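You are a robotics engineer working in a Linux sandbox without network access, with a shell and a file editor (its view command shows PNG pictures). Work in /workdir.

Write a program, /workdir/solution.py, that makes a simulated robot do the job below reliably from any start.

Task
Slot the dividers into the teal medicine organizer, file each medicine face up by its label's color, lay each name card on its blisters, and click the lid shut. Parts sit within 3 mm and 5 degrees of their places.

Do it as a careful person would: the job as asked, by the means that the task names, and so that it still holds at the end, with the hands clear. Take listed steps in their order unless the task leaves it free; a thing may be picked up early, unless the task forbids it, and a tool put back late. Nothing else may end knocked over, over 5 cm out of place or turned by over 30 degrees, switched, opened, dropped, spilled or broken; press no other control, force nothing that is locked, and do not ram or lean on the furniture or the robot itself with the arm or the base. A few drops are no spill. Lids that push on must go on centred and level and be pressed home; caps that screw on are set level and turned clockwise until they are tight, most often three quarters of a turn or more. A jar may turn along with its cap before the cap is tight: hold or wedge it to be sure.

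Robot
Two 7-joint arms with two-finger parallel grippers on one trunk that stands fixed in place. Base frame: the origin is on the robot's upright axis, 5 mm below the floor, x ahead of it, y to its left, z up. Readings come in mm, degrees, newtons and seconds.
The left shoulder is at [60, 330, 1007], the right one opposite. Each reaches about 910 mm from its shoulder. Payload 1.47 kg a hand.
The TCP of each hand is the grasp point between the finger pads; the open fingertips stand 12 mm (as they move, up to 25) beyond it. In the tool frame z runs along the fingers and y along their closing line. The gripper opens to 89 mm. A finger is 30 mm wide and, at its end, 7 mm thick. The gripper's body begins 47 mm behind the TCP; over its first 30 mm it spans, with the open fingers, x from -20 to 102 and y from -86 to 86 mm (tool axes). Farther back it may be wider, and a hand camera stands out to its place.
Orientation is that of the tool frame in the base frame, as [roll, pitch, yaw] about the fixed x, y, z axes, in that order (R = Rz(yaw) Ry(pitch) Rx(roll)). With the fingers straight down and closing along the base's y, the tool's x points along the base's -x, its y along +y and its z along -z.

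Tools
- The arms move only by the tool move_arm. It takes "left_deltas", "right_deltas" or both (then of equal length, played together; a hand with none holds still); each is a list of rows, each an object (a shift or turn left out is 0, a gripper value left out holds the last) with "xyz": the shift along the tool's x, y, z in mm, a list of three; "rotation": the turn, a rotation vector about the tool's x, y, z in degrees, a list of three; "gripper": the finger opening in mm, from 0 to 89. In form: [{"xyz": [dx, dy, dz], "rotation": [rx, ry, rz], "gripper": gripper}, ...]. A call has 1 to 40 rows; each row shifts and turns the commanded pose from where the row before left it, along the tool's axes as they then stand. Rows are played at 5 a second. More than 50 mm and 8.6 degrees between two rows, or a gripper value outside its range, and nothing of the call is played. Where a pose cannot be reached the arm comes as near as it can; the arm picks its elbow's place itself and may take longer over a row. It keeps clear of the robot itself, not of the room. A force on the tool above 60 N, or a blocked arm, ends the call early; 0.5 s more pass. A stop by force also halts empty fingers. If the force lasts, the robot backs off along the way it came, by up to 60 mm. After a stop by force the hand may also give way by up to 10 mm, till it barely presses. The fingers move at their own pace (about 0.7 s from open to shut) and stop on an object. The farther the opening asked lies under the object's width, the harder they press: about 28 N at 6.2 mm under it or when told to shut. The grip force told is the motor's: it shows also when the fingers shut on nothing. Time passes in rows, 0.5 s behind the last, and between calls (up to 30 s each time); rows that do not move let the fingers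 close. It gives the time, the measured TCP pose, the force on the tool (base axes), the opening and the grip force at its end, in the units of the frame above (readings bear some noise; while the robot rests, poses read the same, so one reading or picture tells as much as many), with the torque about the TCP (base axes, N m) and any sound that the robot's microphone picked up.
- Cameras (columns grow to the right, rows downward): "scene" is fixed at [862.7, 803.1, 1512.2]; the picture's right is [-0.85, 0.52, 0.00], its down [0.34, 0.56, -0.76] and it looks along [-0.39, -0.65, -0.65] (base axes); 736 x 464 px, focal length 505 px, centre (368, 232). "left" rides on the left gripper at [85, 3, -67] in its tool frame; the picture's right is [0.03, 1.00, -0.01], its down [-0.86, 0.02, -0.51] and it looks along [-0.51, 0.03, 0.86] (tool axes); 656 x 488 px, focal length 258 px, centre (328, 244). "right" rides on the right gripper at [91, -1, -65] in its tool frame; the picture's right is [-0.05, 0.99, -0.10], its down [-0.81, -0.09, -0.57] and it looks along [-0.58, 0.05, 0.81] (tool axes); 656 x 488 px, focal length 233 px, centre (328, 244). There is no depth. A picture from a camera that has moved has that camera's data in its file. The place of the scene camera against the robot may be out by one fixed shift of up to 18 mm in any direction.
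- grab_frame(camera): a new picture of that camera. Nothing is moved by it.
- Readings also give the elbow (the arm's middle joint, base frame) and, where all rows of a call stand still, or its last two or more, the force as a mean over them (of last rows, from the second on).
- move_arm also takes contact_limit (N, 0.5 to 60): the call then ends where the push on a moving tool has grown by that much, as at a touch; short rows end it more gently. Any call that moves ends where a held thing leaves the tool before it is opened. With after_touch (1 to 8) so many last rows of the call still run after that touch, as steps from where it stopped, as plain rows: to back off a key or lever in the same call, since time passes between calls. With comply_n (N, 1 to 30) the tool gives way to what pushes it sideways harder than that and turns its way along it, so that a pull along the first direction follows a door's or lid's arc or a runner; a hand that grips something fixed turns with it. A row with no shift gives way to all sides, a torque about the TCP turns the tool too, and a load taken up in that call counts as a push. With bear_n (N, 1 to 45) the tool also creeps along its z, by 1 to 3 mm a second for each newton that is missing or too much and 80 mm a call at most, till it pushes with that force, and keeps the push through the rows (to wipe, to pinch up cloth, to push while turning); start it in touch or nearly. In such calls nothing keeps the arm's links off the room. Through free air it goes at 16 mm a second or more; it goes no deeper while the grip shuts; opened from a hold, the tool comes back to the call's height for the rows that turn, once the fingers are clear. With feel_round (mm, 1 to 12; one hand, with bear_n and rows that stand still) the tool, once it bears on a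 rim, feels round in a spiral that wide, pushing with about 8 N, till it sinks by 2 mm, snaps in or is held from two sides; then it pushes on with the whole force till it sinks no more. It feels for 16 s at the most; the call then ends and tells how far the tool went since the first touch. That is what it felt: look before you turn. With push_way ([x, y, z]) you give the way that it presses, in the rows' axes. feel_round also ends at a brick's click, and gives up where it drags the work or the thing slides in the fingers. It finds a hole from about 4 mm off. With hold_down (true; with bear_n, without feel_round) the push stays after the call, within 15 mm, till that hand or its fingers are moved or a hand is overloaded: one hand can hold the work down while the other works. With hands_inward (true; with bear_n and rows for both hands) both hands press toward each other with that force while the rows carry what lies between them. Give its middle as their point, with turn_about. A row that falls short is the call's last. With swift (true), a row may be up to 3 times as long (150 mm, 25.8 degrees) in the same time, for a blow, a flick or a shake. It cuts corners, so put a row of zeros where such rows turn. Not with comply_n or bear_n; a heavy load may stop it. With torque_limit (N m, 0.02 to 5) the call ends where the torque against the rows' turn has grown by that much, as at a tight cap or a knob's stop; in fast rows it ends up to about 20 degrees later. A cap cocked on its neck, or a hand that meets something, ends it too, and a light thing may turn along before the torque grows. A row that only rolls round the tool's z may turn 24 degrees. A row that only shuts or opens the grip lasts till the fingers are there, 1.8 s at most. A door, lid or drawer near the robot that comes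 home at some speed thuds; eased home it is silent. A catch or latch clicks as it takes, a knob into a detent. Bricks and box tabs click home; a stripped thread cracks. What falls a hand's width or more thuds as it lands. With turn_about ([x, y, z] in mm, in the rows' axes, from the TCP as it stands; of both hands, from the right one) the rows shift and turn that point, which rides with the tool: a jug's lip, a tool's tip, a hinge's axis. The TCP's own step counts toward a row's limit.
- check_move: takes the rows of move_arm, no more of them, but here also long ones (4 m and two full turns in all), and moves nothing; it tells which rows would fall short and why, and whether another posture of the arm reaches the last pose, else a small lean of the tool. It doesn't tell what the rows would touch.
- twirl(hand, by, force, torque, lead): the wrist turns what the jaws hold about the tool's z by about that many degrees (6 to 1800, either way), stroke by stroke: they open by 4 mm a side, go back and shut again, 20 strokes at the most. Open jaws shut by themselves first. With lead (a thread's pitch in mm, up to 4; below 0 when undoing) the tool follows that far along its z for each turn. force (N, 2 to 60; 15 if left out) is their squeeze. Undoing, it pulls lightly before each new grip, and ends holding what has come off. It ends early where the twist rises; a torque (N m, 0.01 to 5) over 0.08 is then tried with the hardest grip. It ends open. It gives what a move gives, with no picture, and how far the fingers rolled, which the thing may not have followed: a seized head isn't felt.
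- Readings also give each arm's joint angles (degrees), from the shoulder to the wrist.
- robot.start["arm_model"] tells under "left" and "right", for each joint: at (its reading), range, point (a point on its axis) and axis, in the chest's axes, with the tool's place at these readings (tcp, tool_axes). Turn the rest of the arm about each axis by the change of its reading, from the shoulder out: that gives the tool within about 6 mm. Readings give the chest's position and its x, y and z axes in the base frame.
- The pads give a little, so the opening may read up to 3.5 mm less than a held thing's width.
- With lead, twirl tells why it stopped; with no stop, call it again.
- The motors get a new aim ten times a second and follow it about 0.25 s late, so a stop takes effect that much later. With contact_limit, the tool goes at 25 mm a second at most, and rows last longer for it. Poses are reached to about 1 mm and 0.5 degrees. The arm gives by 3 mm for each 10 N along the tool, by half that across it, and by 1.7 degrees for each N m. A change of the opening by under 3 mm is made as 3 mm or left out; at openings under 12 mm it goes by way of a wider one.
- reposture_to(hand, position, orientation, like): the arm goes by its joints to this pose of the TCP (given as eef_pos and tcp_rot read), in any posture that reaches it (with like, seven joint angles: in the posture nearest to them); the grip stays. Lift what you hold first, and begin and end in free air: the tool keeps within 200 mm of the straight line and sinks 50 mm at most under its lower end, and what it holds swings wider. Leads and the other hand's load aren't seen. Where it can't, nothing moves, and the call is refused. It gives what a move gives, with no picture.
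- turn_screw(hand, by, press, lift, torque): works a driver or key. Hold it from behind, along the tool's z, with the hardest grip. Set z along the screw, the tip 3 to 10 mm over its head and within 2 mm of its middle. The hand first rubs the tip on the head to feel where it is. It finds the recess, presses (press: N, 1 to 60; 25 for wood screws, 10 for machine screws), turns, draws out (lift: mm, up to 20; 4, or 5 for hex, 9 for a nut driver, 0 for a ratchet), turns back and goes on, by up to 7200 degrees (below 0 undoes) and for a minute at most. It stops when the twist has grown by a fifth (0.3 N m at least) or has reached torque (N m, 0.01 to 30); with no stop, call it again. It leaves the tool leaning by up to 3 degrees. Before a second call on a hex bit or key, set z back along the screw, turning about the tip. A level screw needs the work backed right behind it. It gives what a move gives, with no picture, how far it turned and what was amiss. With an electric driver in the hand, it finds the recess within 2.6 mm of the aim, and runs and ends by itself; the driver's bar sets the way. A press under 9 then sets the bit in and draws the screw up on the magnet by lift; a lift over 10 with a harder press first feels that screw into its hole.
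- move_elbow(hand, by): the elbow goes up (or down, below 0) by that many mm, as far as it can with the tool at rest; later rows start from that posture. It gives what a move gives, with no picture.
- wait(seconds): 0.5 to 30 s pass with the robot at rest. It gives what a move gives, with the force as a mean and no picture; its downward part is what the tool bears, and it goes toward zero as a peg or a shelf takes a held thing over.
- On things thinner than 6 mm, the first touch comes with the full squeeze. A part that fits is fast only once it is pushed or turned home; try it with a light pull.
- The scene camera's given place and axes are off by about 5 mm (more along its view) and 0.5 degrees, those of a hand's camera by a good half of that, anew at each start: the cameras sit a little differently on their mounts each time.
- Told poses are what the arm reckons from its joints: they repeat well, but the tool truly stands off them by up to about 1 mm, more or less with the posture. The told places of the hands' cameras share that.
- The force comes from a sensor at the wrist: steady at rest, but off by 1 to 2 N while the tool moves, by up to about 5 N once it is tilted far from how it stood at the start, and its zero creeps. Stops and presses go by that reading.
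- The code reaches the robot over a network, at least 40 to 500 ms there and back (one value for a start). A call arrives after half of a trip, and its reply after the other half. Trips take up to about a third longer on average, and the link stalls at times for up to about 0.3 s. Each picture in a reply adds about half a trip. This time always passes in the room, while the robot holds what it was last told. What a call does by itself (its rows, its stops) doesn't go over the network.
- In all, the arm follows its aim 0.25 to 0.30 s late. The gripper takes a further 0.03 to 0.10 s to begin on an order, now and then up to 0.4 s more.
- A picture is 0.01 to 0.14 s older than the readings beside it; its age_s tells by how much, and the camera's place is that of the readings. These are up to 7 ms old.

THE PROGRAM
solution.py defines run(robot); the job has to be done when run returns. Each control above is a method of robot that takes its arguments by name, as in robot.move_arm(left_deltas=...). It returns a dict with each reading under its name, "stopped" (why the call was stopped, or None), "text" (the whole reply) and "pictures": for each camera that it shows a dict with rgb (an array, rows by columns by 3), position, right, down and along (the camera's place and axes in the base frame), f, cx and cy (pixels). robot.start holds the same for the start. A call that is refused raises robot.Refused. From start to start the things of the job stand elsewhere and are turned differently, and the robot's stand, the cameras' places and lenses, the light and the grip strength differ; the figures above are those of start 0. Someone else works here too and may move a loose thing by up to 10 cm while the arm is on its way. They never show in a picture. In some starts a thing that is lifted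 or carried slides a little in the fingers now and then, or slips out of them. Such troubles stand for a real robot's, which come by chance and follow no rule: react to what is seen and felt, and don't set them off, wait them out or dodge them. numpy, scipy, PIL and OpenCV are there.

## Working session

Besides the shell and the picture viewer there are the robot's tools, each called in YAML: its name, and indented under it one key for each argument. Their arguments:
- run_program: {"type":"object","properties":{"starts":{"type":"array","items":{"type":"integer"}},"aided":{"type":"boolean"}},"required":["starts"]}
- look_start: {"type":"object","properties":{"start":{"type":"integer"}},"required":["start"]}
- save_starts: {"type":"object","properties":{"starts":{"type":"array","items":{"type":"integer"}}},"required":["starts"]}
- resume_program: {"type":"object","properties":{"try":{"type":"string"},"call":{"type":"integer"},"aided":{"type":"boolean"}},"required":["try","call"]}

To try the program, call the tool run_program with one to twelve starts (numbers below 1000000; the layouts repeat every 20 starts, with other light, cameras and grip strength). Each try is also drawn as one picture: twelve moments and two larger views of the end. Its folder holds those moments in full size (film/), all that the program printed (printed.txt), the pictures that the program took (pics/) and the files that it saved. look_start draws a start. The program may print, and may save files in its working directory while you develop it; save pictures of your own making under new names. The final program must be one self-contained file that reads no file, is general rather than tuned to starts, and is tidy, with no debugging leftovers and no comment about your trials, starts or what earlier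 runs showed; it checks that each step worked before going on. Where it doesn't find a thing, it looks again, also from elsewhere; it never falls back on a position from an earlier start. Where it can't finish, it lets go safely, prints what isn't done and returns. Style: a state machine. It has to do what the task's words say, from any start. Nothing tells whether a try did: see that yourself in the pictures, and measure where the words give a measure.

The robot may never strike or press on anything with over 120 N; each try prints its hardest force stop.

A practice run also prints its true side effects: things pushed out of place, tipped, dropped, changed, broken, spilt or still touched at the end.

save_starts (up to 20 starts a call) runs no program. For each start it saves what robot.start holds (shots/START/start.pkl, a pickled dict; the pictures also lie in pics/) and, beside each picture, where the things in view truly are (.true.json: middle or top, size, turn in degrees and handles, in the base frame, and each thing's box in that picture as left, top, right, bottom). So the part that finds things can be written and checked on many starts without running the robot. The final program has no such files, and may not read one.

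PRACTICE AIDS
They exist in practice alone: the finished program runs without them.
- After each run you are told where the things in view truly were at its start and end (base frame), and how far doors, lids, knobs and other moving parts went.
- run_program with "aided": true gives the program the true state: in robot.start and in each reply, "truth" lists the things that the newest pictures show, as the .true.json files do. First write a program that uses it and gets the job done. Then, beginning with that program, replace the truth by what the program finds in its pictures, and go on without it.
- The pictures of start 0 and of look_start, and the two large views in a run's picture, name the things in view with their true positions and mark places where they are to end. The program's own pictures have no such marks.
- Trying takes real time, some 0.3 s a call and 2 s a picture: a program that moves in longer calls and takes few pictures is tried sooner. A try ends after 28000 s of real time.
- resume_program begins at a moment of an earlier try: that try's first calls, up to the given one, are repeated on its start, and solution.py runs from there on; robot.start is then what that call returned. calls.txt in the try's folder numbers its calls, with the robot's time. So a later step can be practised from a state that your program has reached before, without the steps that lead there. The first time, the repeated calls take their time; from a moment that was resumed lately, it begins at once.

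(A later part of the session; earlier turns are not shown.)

View /workdir/tmp/a.png

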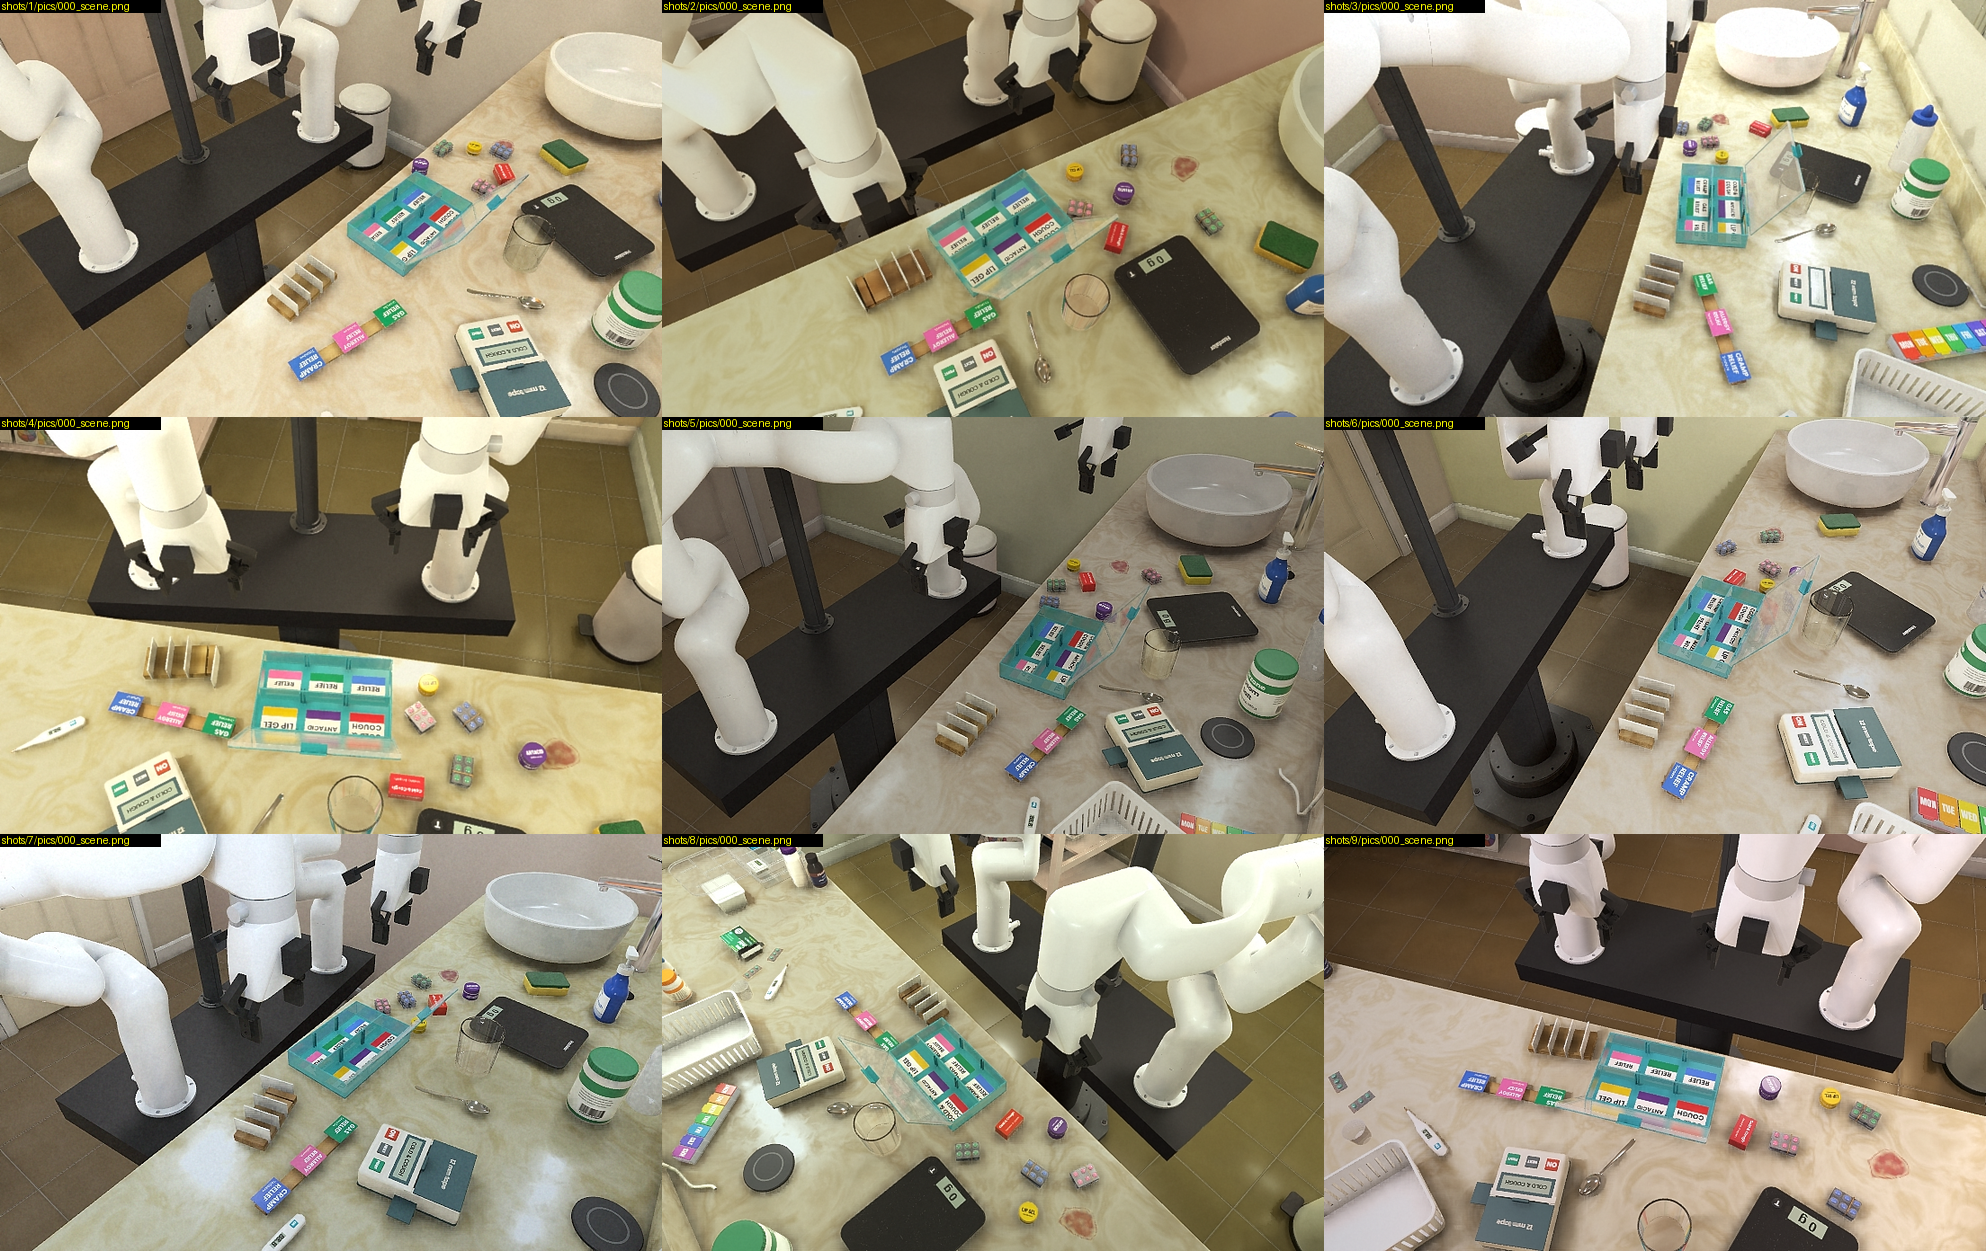

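View /workdir/tmp/b.png

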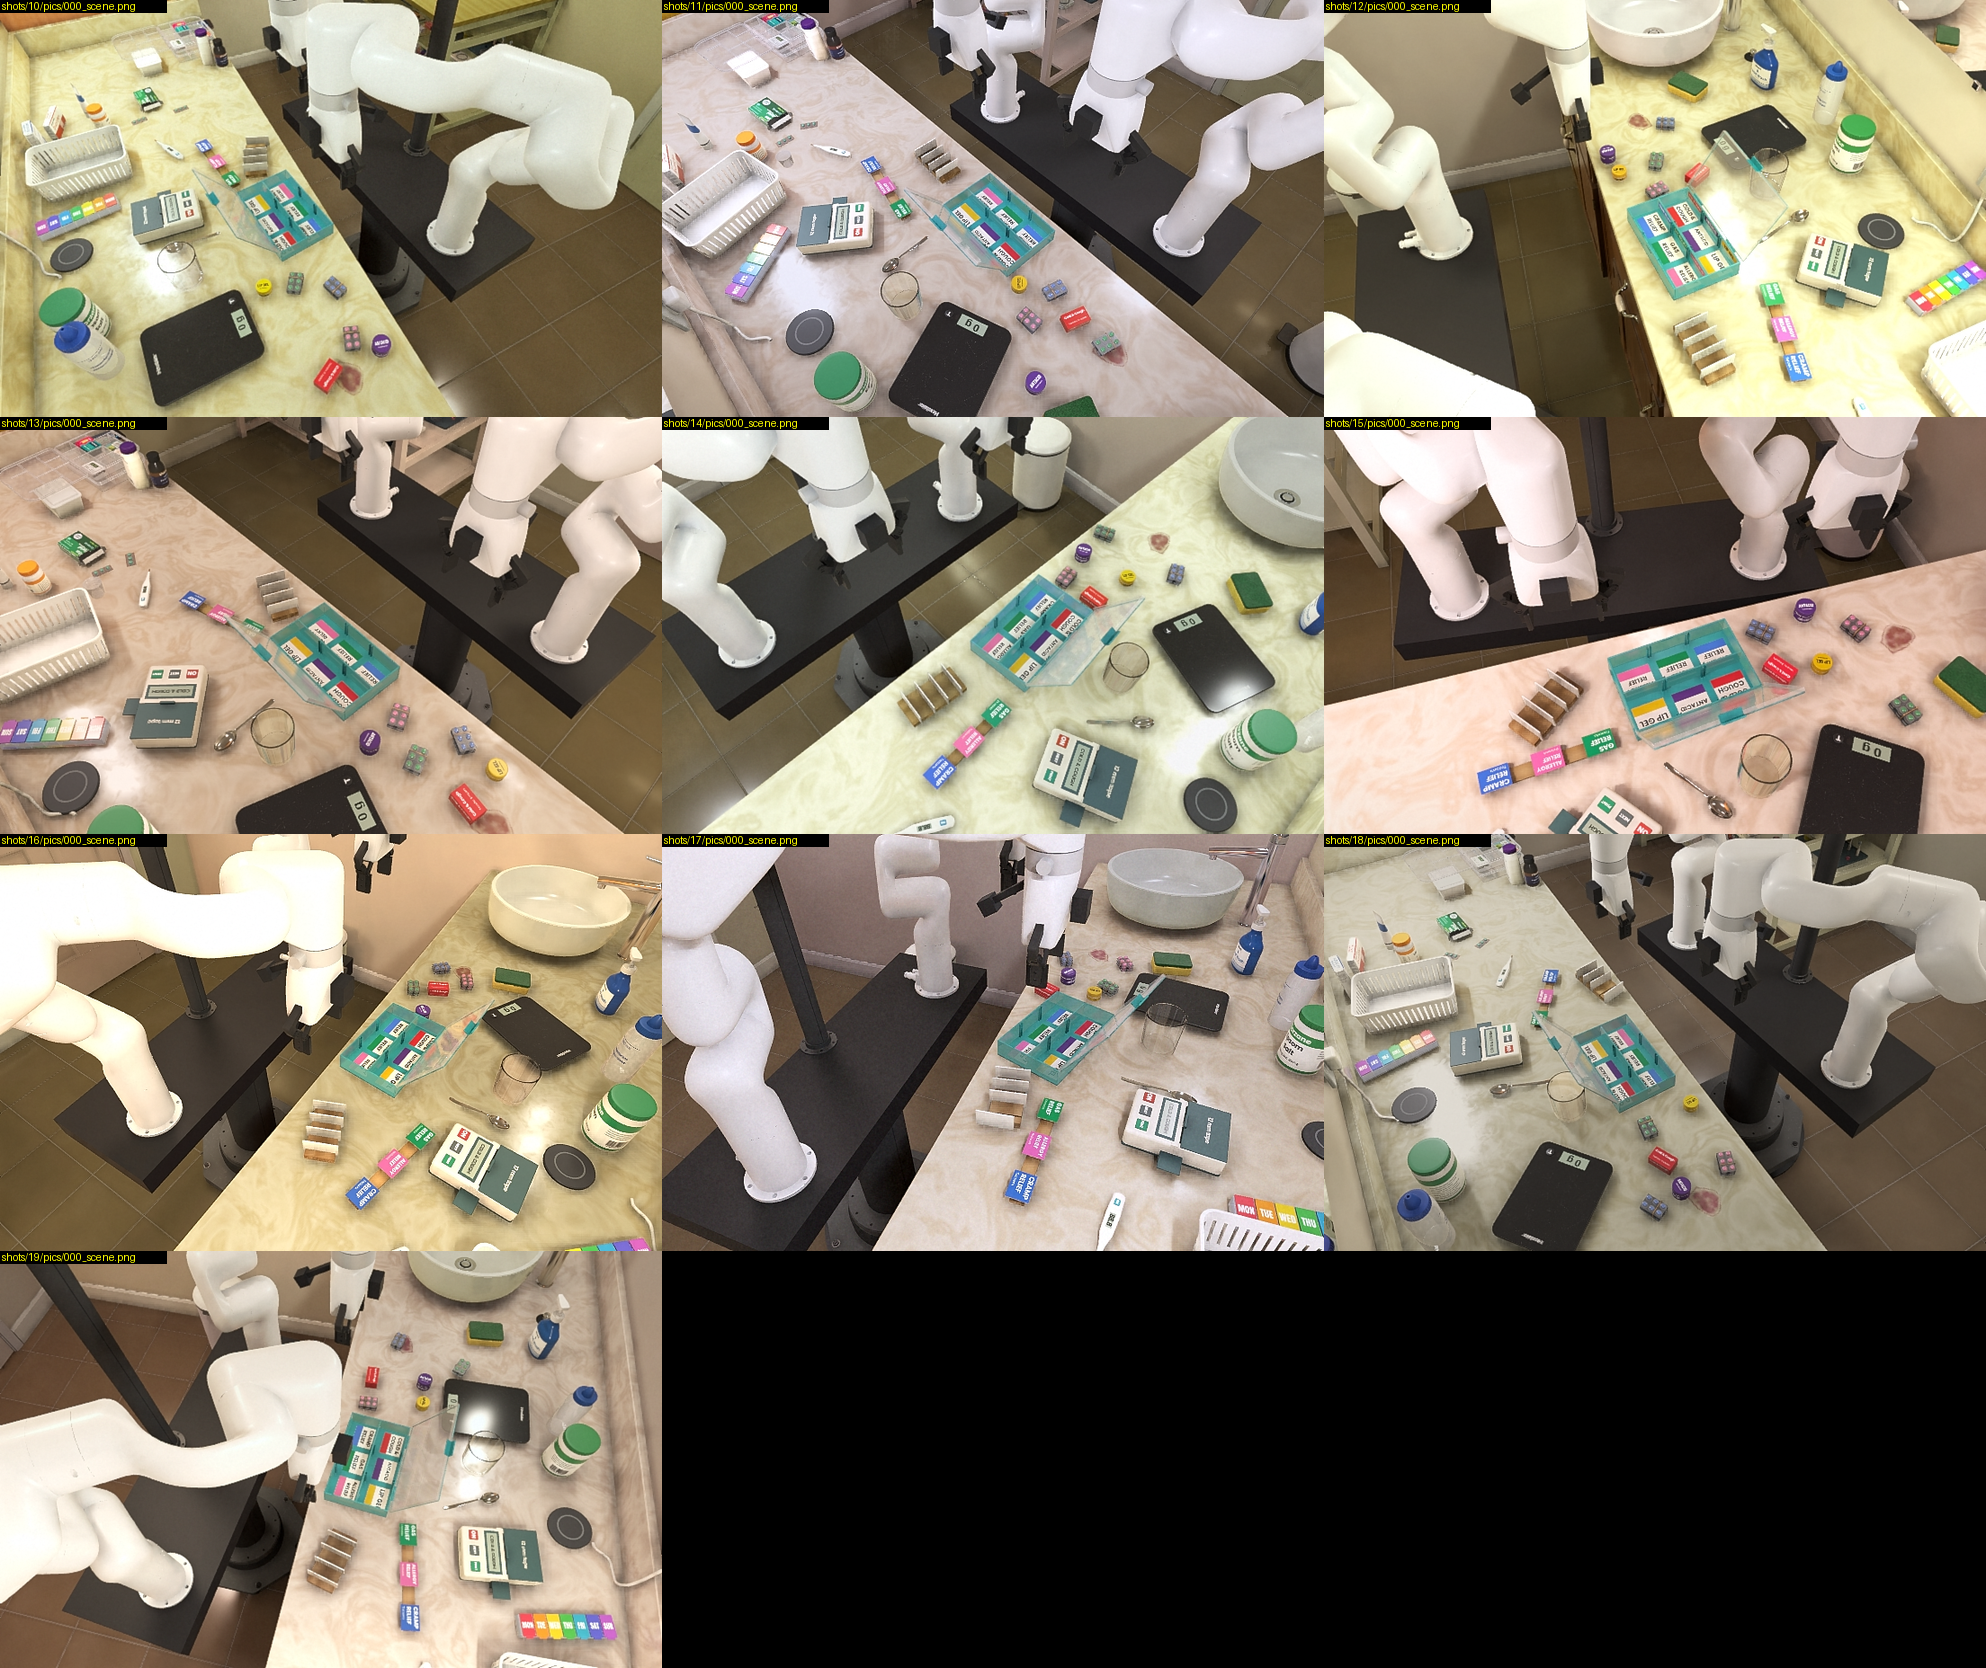

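```bash
cd /workdir && cat > dev/xlib.py <<'E'
import numpy as np, pickle, time
from scipy.spatial.transform import Rotation as Rot
def rz(a): return Rot.from_euler('z',a,degrees=True).as_matrix()
def ry(a): return Rot.from_euler('y',a,degrees=True).as_matrix()
def rx(a): return Rot.from_euler('x',a,degrees=True).as_matrix()
DOWN=np.diag([-1.,1,-1])
def down(yaw=0,tilt=0): return rz(yaw)@ry(tilt)@DOWN
class X:
    def __init__(s,robot):
        s.r=robot; s.last=robot.start; s.log=[]; s.truth=robot.start.get('truth')
        s.cmd={h:s.meas(h) for h in('left','right')}
    def meas(s,h): return np.array(s.last[h+'_eef_pos']),Rot.from_euler('xyz',s.last[h+'_tcp_rot'],degrees=True).as_matrix()
    def rows(s,h,p,R=None,g=None,step=45,rstep=8,hold=0):
        p0,R0=s.cmd[h]; R=R0 if R is None else R; p=np.array(p,float)
        rv=Rot.from_matrix(R0.T@R).as_rotvec()
        n=max(1,int(np.ceil(max(np.linalg.norm(p-p0)/step,np.degrees(np.linalg.norm(rv))/rstep))))
        out=[]
        for i in range(n):
            Ri=R0@Rot.from_rotvec(rv*i/n).as_matrix()
            row={'xyz':(Ri.T@(p-p0)/n).tolist(),'rotation':np.degrees(rv/n).tolist()}
            if g is not None: row['gripper']=float(g)
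            out.append(row)
        s.cmd[h]=(p,R)
        return out+[{'xyz':[0,0,0]}]*hold
    def go(s,h,p,R=None,g=None,step=45,rstep=8,hold=0,tag='',**kw):
        rows=s.rows(h,p,R,g,step,rstep,hold)
        for i in range(0,len(rows),40):
            s.last=s.r.move_arm(**{h+'_deltas':rows[i:i+40]},**kw)
            if s.last['stopped']: break
        s.show(h,tag)
        if s.last['stopped'] or 'bear_n' in kw or 'comply_n' in kw: s.cmd[h]=s.meas(h)
        return s.last
    def rel(s,h,d,**kw): return s.go(h,s.cmd[h][0]+np.array(d,float),**kw)
    def grip(s,h,g,hold=1):
        s.last=s.r.move_arm(**{h+'_deltas':[{'gripper':float(g)}]+[{'xyz':[0,0,0]}]*hold}); s.show(h,'grip %.1f'%g); return s.last
    def show(s,h,tag=''):
        l=s.last
        extra={k:v for k,v in l.items() if not k.startswith(('left','right','chest')) and k not in('text','pictures','truth','time_s','stopped','arm_model')}
        print('%6.1f'%l['time_s'],h[0],tag,'cmd',np.round(s.cmd[h][0],1),'at',l[h+'_eef_pos'],l[h+'_tcp_rot'],'F',l[h+'_force'],'T',l[h+'_wrist_torque'],'o',l[h+'_opening'],l[h+'_gripper_force'],l['stopped'] or '',extra or '')
    def pic(s,c,tag=''):
        r=s.r.grab_frame(camera=c); p=dict(r['pictures'][c]); p['rgb']=np.array(p['rgb'])
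        e=dict(cam=c,tag=tag,pic=p,truth=r.get('truth'),read={k:v for k,v in s.last.items() if k not in('pictures','truth','text')},keys=list(r.keys()))
        s.log.append(e); 
        if r.get('truth'): s.truth=r['truth']
        return e
    def save(s): pickle.dump(s.log,open('log.pkl','wb'))
def find(truth,name): return [t for t in truth if t['name']==name]
E
cat > dev/e1.py <<'E'
def run(robot):
    x=X(robot); T=robot.start['truth']
    print(T[0])
    o=find(T,'teal medicine organizer')[0]; c=np.array(o['centre']); z0=o['foot_top_z'][0]; yaw=o['yaw']+90
    def O(a,b,z): return np.array([*(c+rz(yaw)@[a,b,0])[:2],z0+z])
    try:
        x.go('left',[400,480,1080]); print(x.last['text']); print(list(x.last.keys()), list(x.last['pictures'].keys()))
        for (a,b,z,yw,tl) in [(-30,0,200,0,0),(-30,0,130,0,0),(-30,0,130,0,25),(-30,0,75,0,0),(-36,-38,75,0,0),(-36,38,75,0,0),(20,38,75,0,0),(20,-38,75,0,0),(-30,0,100,40,0),(-30,0,100,-40,0),(-40,0,100,80,0),(-40,-38,70,80,0),(-120,0,90,0,-25)]:
            x.go('right',O(a,b,z),down(yaw+yw,tl)); e=x.pic('right',str((a,b,z,yw,tl)))
        print(e['keys'])
        x.pic('scene')
        x.go('right',O(-60,0,150),down(yaw))
        h=find(T,'divider holder')[0]
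        x.go('right',[*h['centre'][:2],z0+100],down(h['yaw']+90)); x.pic('right')
        x.go('right',[*h['centre'][:2],z0+75],down(h['yaw']+90),g=20); x.pic('right')
        x.grip('right',0); x.pic('right')
        h=find(T,'allergy relief card')[0]
        x.go('right',[*h['centre'][:2],z0+80],down(h['yaw']+90),g=60); x.pic('right')
        x.go('right',[*h['centre'][:2],z0+45],down(h['yaw']+90),g=60); x.pic('right')
        x.rel('right',[-100,-100,200])
        for n in ['pink blister bundle','cold and cough carton','antacid tub','lip gel pot']:
            h=find(T,n)[0]
            x.go('left',[*h['centre'][:2],z0+110],down(0)); x.pic('left')
            x.go('left',[*h['centre'][:2],z0+55],down(0)); x.pic('left')
            x.rel('left',[0,0,55])
    finally: x.save()
E
cat dev/xlib.py dev/e1.py > solution.py
```

```text
(no output)
```

run_program:
  starts: [0]
  aided: true

```text
start 0: the program ran to its end; ended at 63 s after 60 calls; force stops 0; side effects: none; picture: runs/002_start0/film.png
truly, at the start (base frame, mm): teal medicine organizer middle [544.0, 198.0, 846.0], turned -99.0 degrees; white divider middle [505.0, 38.0, 843.0], turned 126.0 degrees; white divider middle [534.0, -9.0, 848.0], turned 126.0 degrees; white divider middle [553.0, -35.0, 848.0], turned 126.0 degrees; white divider middle [571.0, -61.0, 848.0], turned 126.0 degrees; cold and cough carton middle [491.0, 491.0, 837.0], turned 44.0 degrees; antacid tub middle [550.0, 478.0, 841.0], turned -92.0 degrees; lip gel pot middle [611.0, 391.0, 837.0], turned -134.0 degrees; blue blister bundle middle [461.0, 562.0, 836.0], turned 87.0 degrees; cramp relief card middle [665.0, -131.0, 841.0], turned -92.0 degrees; green blister bundle middle [556.0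, 554.0, 836.0], turned -50.0 degrees; gas relief card middle [672.0, 27.0, 841.0], turned -92.0 degrees; pink blister bundle middle [499.0, 379.0, 836.0], turned 179.0 degrees; allergy relief card middle [669.0, -52.0, 841.0], turned -92.0 degrees; teal medicine organizer lid middle [664.0, 179.0, 936.0], turned to 122.0 degrees (shut 0.0, open 122.0); divider holder middle [543.0, -22.0, 833.0], turned -54.0 degrees
truly, at the end (base frame, mm): teal medicine organizer middle [544.0, 198.0, 846.0], turned -99.0 degrees; white divider middle [505.0, 38.0, 843.0], turned 126.0 degrees; white divider middle [534.0, -9.0, 848.0], turned 126.0 degrees; white divider middle [553.0, -35.0, 848.0], turned 126.0 degrees; white divider middle [571.0, -61.0, 848.0], turned 126.0 degrees; cold and cough carton middle [491.0, 491.0, 837.0], turned 44.0 degrees; antacid tub middle [550.0, 478.0, 841.0], turned -92.0 degrees; lip gel pot middle [611.0, 391.0, 837.0], turned -134.0 degrees; blue blister bundle middle [461.0, 562.0, 836.0], turned 87.0 degrees; cramp relief card middle [665.0, -131.0, 841.0], turned -92.0 degrees; green blister bundle middle [556.0, 554.0, 836.0], turned -50.0 degrees; gas relief card middle [672.0, 27.0, 841.0], turned -92.0 degrees; pink blister bundle middle [499.0, 379.0, 836.0], turned 179.0 degrees; allergy relief card middle [669.0, -52.0, 841.0], turned -92.0 degrees; scale tare button middle [716.0, 417.0, 844.0], slid to -0.0 (shut 0.0, open 2.0); tumbler middle [746.0, 267.0, 870.0], turned -39.0 degrees
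truly, parts that move: teal medicine organizer lid turns from 0 (shut) to 122 (open) degrees: 122 at the start, 122 to 122 on the way, 122 at the end; scale tare button slides from 0 (shut) to 2 (open) mm: -0 at the start, -0 to -0 on the way, -0 at the end; print key slides from 0 (shut) to 2 (open) mm: -0 at the start, -0 to -0 on the way, -0 at the end
md [484.7 207.4 975. ] at [461.7, 171.3, 980.8] [179.9, 13.2, 172.3] F [-0.1, -0.1, -0.2] T [-0.01, -0.03, 0.0] o 88.8 0.1  
  36.0 r  cmd [543. -22. 925.] at [532.3, -56.9, 953.5] [-170.6, 9.8, -141.7] F [-0.6, 0.6, 0.0] T [-0.06, -0.06, -0.02] o 88.8 0.0  
  38.4 r  cmd [543. -22. 900.] at [539.9, -59.8, 930.1] [-170.6, 9.5, -142.1] F [-0.1, 0.0, -0.3] T [-0.02, -0.02, 0.0] o 19.6 0.1  
  39.9 r grip 0.0 cmd [543. -22. 900.] at [539.9, -59.8, 930.0] [-170.6, 9.5, -142.1] F [0.0, 0.0, -0.2] T [-0.03, 0.0, 0.01] o 0.0 22.3  
  41.9 r  cmd [669. -52. 905.] at [661.9, -86.7, 964.6] [-178.2, 13.3, 179.2] F [-0.2, -0.1, -0.1] T [0.0, -0.02, 0.01] o 59.9 0.0  
  43.1 r  cmd [669. -52. 870.] at [669.7, -87.7, 930.2] [-178.2, 13.3, 179.2] F [-0.3, -0.5, -0.2] T [0.08, -0.06, 0.0] o 59.9 0.0  
  45.3 r  cmd [ 569. -152. 1070.] at [527.9, -182.7, 1105.6] [-178.6, 13.6, 179.3] F [-0.3, 0.1, 0.0] T [-0.01, -0.02, 0.0] o 59.9 0.0  
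  47.8 l  cmd [499. 379. 935.] at [499.0, 379.9, 935.5] [-179.9, 0.1, -179.9] F [-0.1, -0.3, 0.2] T [0.04, 0.0, 0.0] o 88.8 0.1  
  49.1 l  cmd [499. 379. 880.] at [498.8, 379.7, 879.7] [-179.9, 0.0, 180.0] F [-0.3, -0.3, -0.3] T [0.03, -0.03, 0.01] o 88.8 0.0  
  51.1 l  cmd [499. 379. 935.] at [499.2, 378.6, 935.5] [180.0, 0.1, 180.0] F [-0.1, -0.1, -0.2] T [0.0, 0.0, -0.01] o 88.8 0.1  
  52.4 l  cmd [491. 491. 935.] at [490.7, 491.2, 935.1] [-179.8, 0.0, 180.0] F [0.0, -0.1, -0.2] T [0.01, 0.01, 0.02] o 88.8 0.0  
  53.7 l  cmd [491. 491. 880.] at [491.2, 491.2, 880.7] [180.0, 0.0, 180.0] F [-0.3, -0.2, -0.2] T [0.04, -0.05, 0.0] o 88.8 0.2  
  55.0 l  cmd [491. 491. 935.] at [491.0, 490.7, 934.8] [180.0, 0.1, 180.0] F [-0.3, 0.2, -0.1] T [-0.03, -0.02, 0.02] o 88.8 0.0  
  56.2 l  cmd [550. 478. 935.] at [550.7, 477.7, 934.9] [-179.9, 0.0, 180.0] F [0.0, -0.4, 0.0] T [0.07, 0.01, 0.02] o 88.8 0.0  
  57.5 l  cmd [550. 478. 880.] at [550.2, 478.2, 880.5] [180.0, 0.1, 180.0] F [0.0, -0.6, 0.1] T [0.08, -0.01, 0.0] o 88.8 0.0  
  58.7 l  cmd [550. 478. 935.] at [550.0, 477.6, 934.9] [-179.9, 0.1, 180.0] F [0.1, 0.0, -0.3] T [0.02, 0.04, 0.01] o 88.8 0.1  
  60.1 l  cmd [611. 391. 935.] at [611.6, 390.3, 934.9] [-179.9, 0.0, 180.0] F [-0.1, -0.2, 0.2] T [0.02, -0.01, 0.0] o 88.8 0.1  
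  61.5 l  cmd [611. 391. 880.] at [610.2, 390.9, 879.9] [180.0, 0.0, 180.0] F [-0.1, -0.3, 0.1] T [0.06, -0.01, 0.01] o 88.8 0.1  
  63.0 l  cmd [611. 391. 935.] at [610.9, 391.0, 935.6] [180.0, 0.1, 180.0] F [0.0, -0.5, 0.1] T [0.07, 0.01, 0.0] o 88.8 0.0
```

```bash
cd /workdir; ls runs/002_start0 runs/002_start0/pics | head -30; head -50 runs/002_start0/printed.txt | cut -c1-400; head -20 runs/002_start0/calls.txt | cut -c1-300
```

```text
runs/002_start0:
calls.txt
film
film.png
log.pkl
pics
printed.txt
solution.py

runs/002_start0/pics:
000_left.json
000_left.png
000_right.json
000_right.png
000_scene.json
000_scene.png
003_right.json
003_right.png
006_right.json
006_right.png
008_right.json
008_right.png
010_right.json
010_right.png
012_right.json
012_right.png
015_right.json
015_right.png
017_right.json
017_right.png
{'name': 'teal medicine organizer', 'centre': [544.0, 198.0, 846.0], 'size': [230.0, 151.0, 42.0], 'yaw': -99.0, 'tilt': 0, 'foot_top_z': [825.0, 867.0]}
   2.0 l  cmd [ 400.  480. 1080.] at [400.4, 479.6, 1080.6] [180.0, 0.1, 180.0] F [0.0, 0.0, -0.1] T [0.0, 0.0, 0.0] o 88.8 0.1  
time_s: 2.0
left_eef_pos: [400.4, 479.6, 1080.6]
left_tcp_rot: [180.0, 0.1, 180.0]
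left_force: [0.0, 0.0, -0.1]
left_wrist_torque: [0.0, 0.0, 0.0]
left_opening: 88.8
left_gripper_force: 0.1
left_joint angles: [-46.9, -22.1, 18.7, 118.8, 7.0, 82.2, 149.5]
left_elbow: [29.1, 272.0, 1297.0]
right_eef_pos: [385.1, -70.8, 1148.2]
right_tcp_rot: [-179.9, 0.0, -180.0]
right_force: [0.0, 0.1, 0.0]
right_wrist_torque: [-0.01, -0.01, 0.0]
right_opening: 88.8
right_gripper_force: 0.0
right_joint angles: [39.3, -10.1, -0.6, 97.9, -0.2, 92.2, -141.3]
right_elbow: [60.9, -329.8, 1305.1]
left joints allow a turn about the tool's z of: [340.0, -30.0]
chest position: [0.2, -0.1, 1007.0]
chest axes: [[1.0, 0.0, 0.0], [0.0, 1.0, 0.0], [0.0, 0.0, 1.0]]
['stopped', 'text', 'time_s', 'left_eef_pos', 'left_tcp_rot', 'left_force', 'left_wrist_torque', 'left_opening', 'left_gripper_force', 'left_joint angles', 'left_elbow', 'right_eef_pos', 'right_tcp_rot', 'right_force', 'right_wrist_torque', 'right_opening', 'right_gripper_force', 'right_joint angles', 'right_elbow', "left joints allow a turn about the tool's z of", 'chest position', 'chest axes', 
   4.7 r  cmd [ 514.4  202.7 1025. ] at [496.6, 167.1, 1039.5] [-180.0, -0.1, 171.9] F [0.2, 0.0, 0.2] T [0.0, 0.03, 0.0] o 88.8 0.1  
   6.2 r  cmd [514.4 202.7 955. ] at [496.9, 166.7, 969.3] [-179.9, -0.2, 171.9] F [-0.5, 0.2, -0.6] T [-0.04, -0.04, -0.02] o 88.8 0.0  
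   7.7 r  cmd [514.4 202.7 955. ] at [495.5, 166.2, 968.8] [179.8, -11.7, 172.2] F [0.0, 0.0, -0.1] T [-0.01, 0.0, -0.01] o 88.8 0.1  
   9.6 r  cmd [514.4 202.7 900. ] at [508.0, 164.0, 915.4] [179.8, 13.3, 172.0] F [-0.1, 0.2, -0.1] T [-0.03, -0.01, -0.01] o 88.8 0.1  
  10.8 r  cmd [502.5 166.1 900. ] at [497.5, 126.9, 914.0] [179.7, 13.4, 172.0] F [-0.1, 0.1, 0.4] T [-0.03, 0.0, 0.0] o 88.8 0.1  
  12.9 r  cmd [514.4 241.2 900. ] at [508.0, 202.1, 915.3] [179.8, 13.3, 172.0] F [0.1, 0.1, -0.1] T [-0.01, 0.03, -0.01] o 88.8 0.0  
  15.0 r  cmd [569.7 232.4 900. ] at [561.4, 195.3, 927.5] [179.8, 13.3, 172.0] F [-0.2, 0.1, -0.2] T [-0.01, -0.02, -0.01] o 88.8 0.1  
  17.0 r  cmd [557.8 157.3 900. ] at [551.4, 120.7, 926.9] [179.8, 13.3, 172.0] F [-0.1, 0.1, -0.1] T [-0.02, -0.03, -0.01] o 88.8 0.2  
  19.7 r  cmd [514.4 202.7 925. ] at [503.2, 164.4, 940.3] [-171.5, 10.2, -147.2] F [-0.2, 0.2, -0.1] T [-0.03, -0.03, -0.01] o 88.8 0.1  
  22.8 r  cmd [514.4 202.7 925. ] at [503.0, 164.7, 939.9] [171.4, 10.1, 131.4] F [-0.3, -0.1, -0.2] T [0.0, -0.05, 0.01] o 88.8 0.1  
  27.7 r  cmd [504.5 204.3 925. ] at [492.3, 166.8, 936.5] [-166.9, 2.2, -107.6] F [0.1, 0.0, -0.2] T [-0.03, 0.01, -0.01] o 88.8 0.0  
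  29.1 r  cmd [498.5 166.7 895. ] at [494.0, 128.0, 907.7] [-166.8, 2.3, -107.6] F [0.1, 0.1, -0.1] T [-0.02, -0.01, 0.0] o 88.8 0.0  
  32.1 r  cmd [425.5 216.8 915. ] at [418.5, 176.2, 908.9] [180.0, 38.3, 171.8] F [-0.1, 0.3, -0.4] T [-0.05, -0.06, -0.02] o 88.8 0.1  
['stopped', 'text', 'taken', 'truth', 'pictures']
  34.1 r  cmd [484.7 207.4 975. ] at [461.7, 171.3, 980.8] [179.9, 13.2, 172.3] F [-0.1, -0.1, -0.2] T [-0.01, -0.03, 0.0] o 88.8 0.1  
  36.0 r  cmd [543. -22. 925.] at [532.3, -56.9, 953.5] [-170.6, 9.8, -141.7] F [-0.6, 0.6, 0.0] T [-0.06, -0.06, -0.02] o 88.8 0.0  
  38.4 r  cmd [543. -22. 900.] at [539.9, -59.8, 930.1] [-170.6, 9.5, -142.1] F [-0.1, 0.0, -0.3] T [-0.02, -0.02, 0.0] o 19.6 0.1  
  39.9 r grip 0.0 cmd [543. -22. 900.] at [539.9, -59.8, 930.0] [-170.6, 9.5, -142.1] F [0.0, 0.0, -0.2] T [-0.03, 0.0, 0.01] o 0.0 22.3  
  41.9 r  cmd [669. -52. 905.] at [661.9, -86.7, 964.6] [-178.2, 13.3, 179.2] F [-0.2, -0.1, -0.1] T [0.0, -0.02, 0.01] o 59.9 0.0  
  43.1 r  cmd [669. -52. 870.] at [669.7, -87.7, 930.2] [-178.2, 13.3, 179.2] F [-0.3, -0.5, -0.2] T [0.08, -0.06, 0.0] o 59.9 0.0  
  45.3 r  cmd [ 569. -152. 1070.] at [527.9, -182.7, 1105.6] [-178.6, 13.6, 179.3] F [-0.3, 0.1, 0.0] T [-0.01, -0.02, 0.0] o 59.9 0.0  
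  47.8 l  cmd [499. 379. 935.] at [499.0, 379.9, 935.5] [-179.9, 0.1, -179.9] F [-0.1, -0.3, 0.2] T [0.04, 0.0, 0.0] o 88.8 0.1  
  49.1 l  cmd [499. 379. 880.] at [498.8, 379.7, 879.7] [-179.9, 0.0, 180.0] F [-0.3, -0.3, -0.3] T [0.03, -0.03, 0.01] o 88.8 0.0  
  51.1 l  cmd [499. 379. 935.] at [499.2, 378.6, 935.5] [180.0, 0.1, 180.0] F [-0.1, -0.1, -0.2] T [0.0, 0.0, -0.01] o 88.8 0.1  
  52.4 l  cmd [491. 491. 935.] at [490.7, 491.2, 935.1] [-179.8, 0.0, 180.0] F [0.0, -0.1, -0.2] T [0.01, 0.01, 0.02] o 88.8 0.0  
  53.7 l  cmd [491. 491. 880.] at [491.2, 491.2, 880.7] [180.0, 0.0, 180.0] F [-0.3, -0.2, -0.2] T [0.04, -0.05, 0.0] o 88.8 0.2  
  55.0 l  cmd [491. 491. 935.] at [491.0, 490.7, 934.8] [180.0, 0.1, 180.0] F [-0.3, 0.2, -0.1] T [-0.03, -0.02, 0.02] o 88.8 0.0  
1 2.0 s move_arm
2 4.7 s move_arm
3 4.8 s grab_frame
4 6.2 s move_arm
5 6.4 s grab_frame
6 7.7 s move_arm
7 7.8 s grab_frame
8 9.6 s move_arm
9 9.7 s grab_frame
10 10.8 s move_arm
11 10.9 s grab_frame
12 12.9 s move_arm
13 13.0 s grab_frame
14 15.0 s move_arm
15 15.1 s grab_frame
16 17.0 s move_arm
17 17.2 s grab_frame
18 19.7 s move_arm
19 19.8 s grab_frame
20 22.8 s move_arm
```

save_starts:
  starts: [20,21,22,23,24,25,26,27,40,41,42,43,1000,1001,1002,1003,500000,500001,999998,999999]

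```text
shots/20: start.pkl, pics/000_scene.true.json, pics/000_right.true.json, pics/000_left.true.json
shots/21: start.pkl, pics/000_scene.true.json, pics/000_right.true.json, pics/000_left.true.json
shots/22: start.pkl, pics/000_scene.true.json, pics/000_right.true.json, pics/000_left.true.json
shots/23: start.pkl, pics/000_scene.true.json, pics/000_right.true.json, pics/000_left.true.json
shots/24: start.pkl, pics/000_scene.true.json, pics/000_right.true.json, pics/000_left.true.json
shots/25: start.pkl, pics/000_scene.true.json, pics/000_right.true.json, pics/000_left.true.json
shots/26: start.pkl, pics/000_scene.true.json, pics/000_right.true.json, pics/000_left.true.json
shots/27: start.pkl, pics/000_scene.true.json, pics/000_right.true.json, pics/000_left.true.json
shots/40: start.pkl, pics/000_scene.true.json, pics/000_right.true.json, pics/000_left.true.json
shots/41: start.pkl, pics/000_scene.true.json, pics/000_right.true.json, pics/000_left.true.json
shots/42: start.pkl, pics/000_scene.true.json, pics/000_right.true.json, pics/000_left.true.json
shots/43: start.pkl, pics/000_scene.true.json, pics/000_right.true.json, pics/000_left.true.json
shots/1000: start.pkl, pics/000_scene.true.json, pics/000_right.true.json, pics/000_left.true.json
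shots/1001: start.pkl, pics/000_scene.true.json, pics/000_right.true.json, pics/000_left.true.json
shots/1002: start.pkl, pics/000_scene.true.json, pics/000_right.true.json, pics/000_left.true.json
shots/1003: start.pkl, pics/000_scene.true.json, pics/000_right.true.json, pics/000_left.true.json
shots/500000: start.pkl, pics/000_scene.true.json, pics/000_right.true.json, pics/000_left.true.json
shots/500001: start.pkl, pics/000_scene.true.json, pics/000_right.true.json, pics/000_left.true.json
shots/999998: start.pkl, pics/000_scene.true.json, pics/000_right.true.json, pics/000_left.true.json
shots/999999: start.pkl, pics/000_scene.true.json, pics/000_right.true.json, pics/000_left.true.json
```

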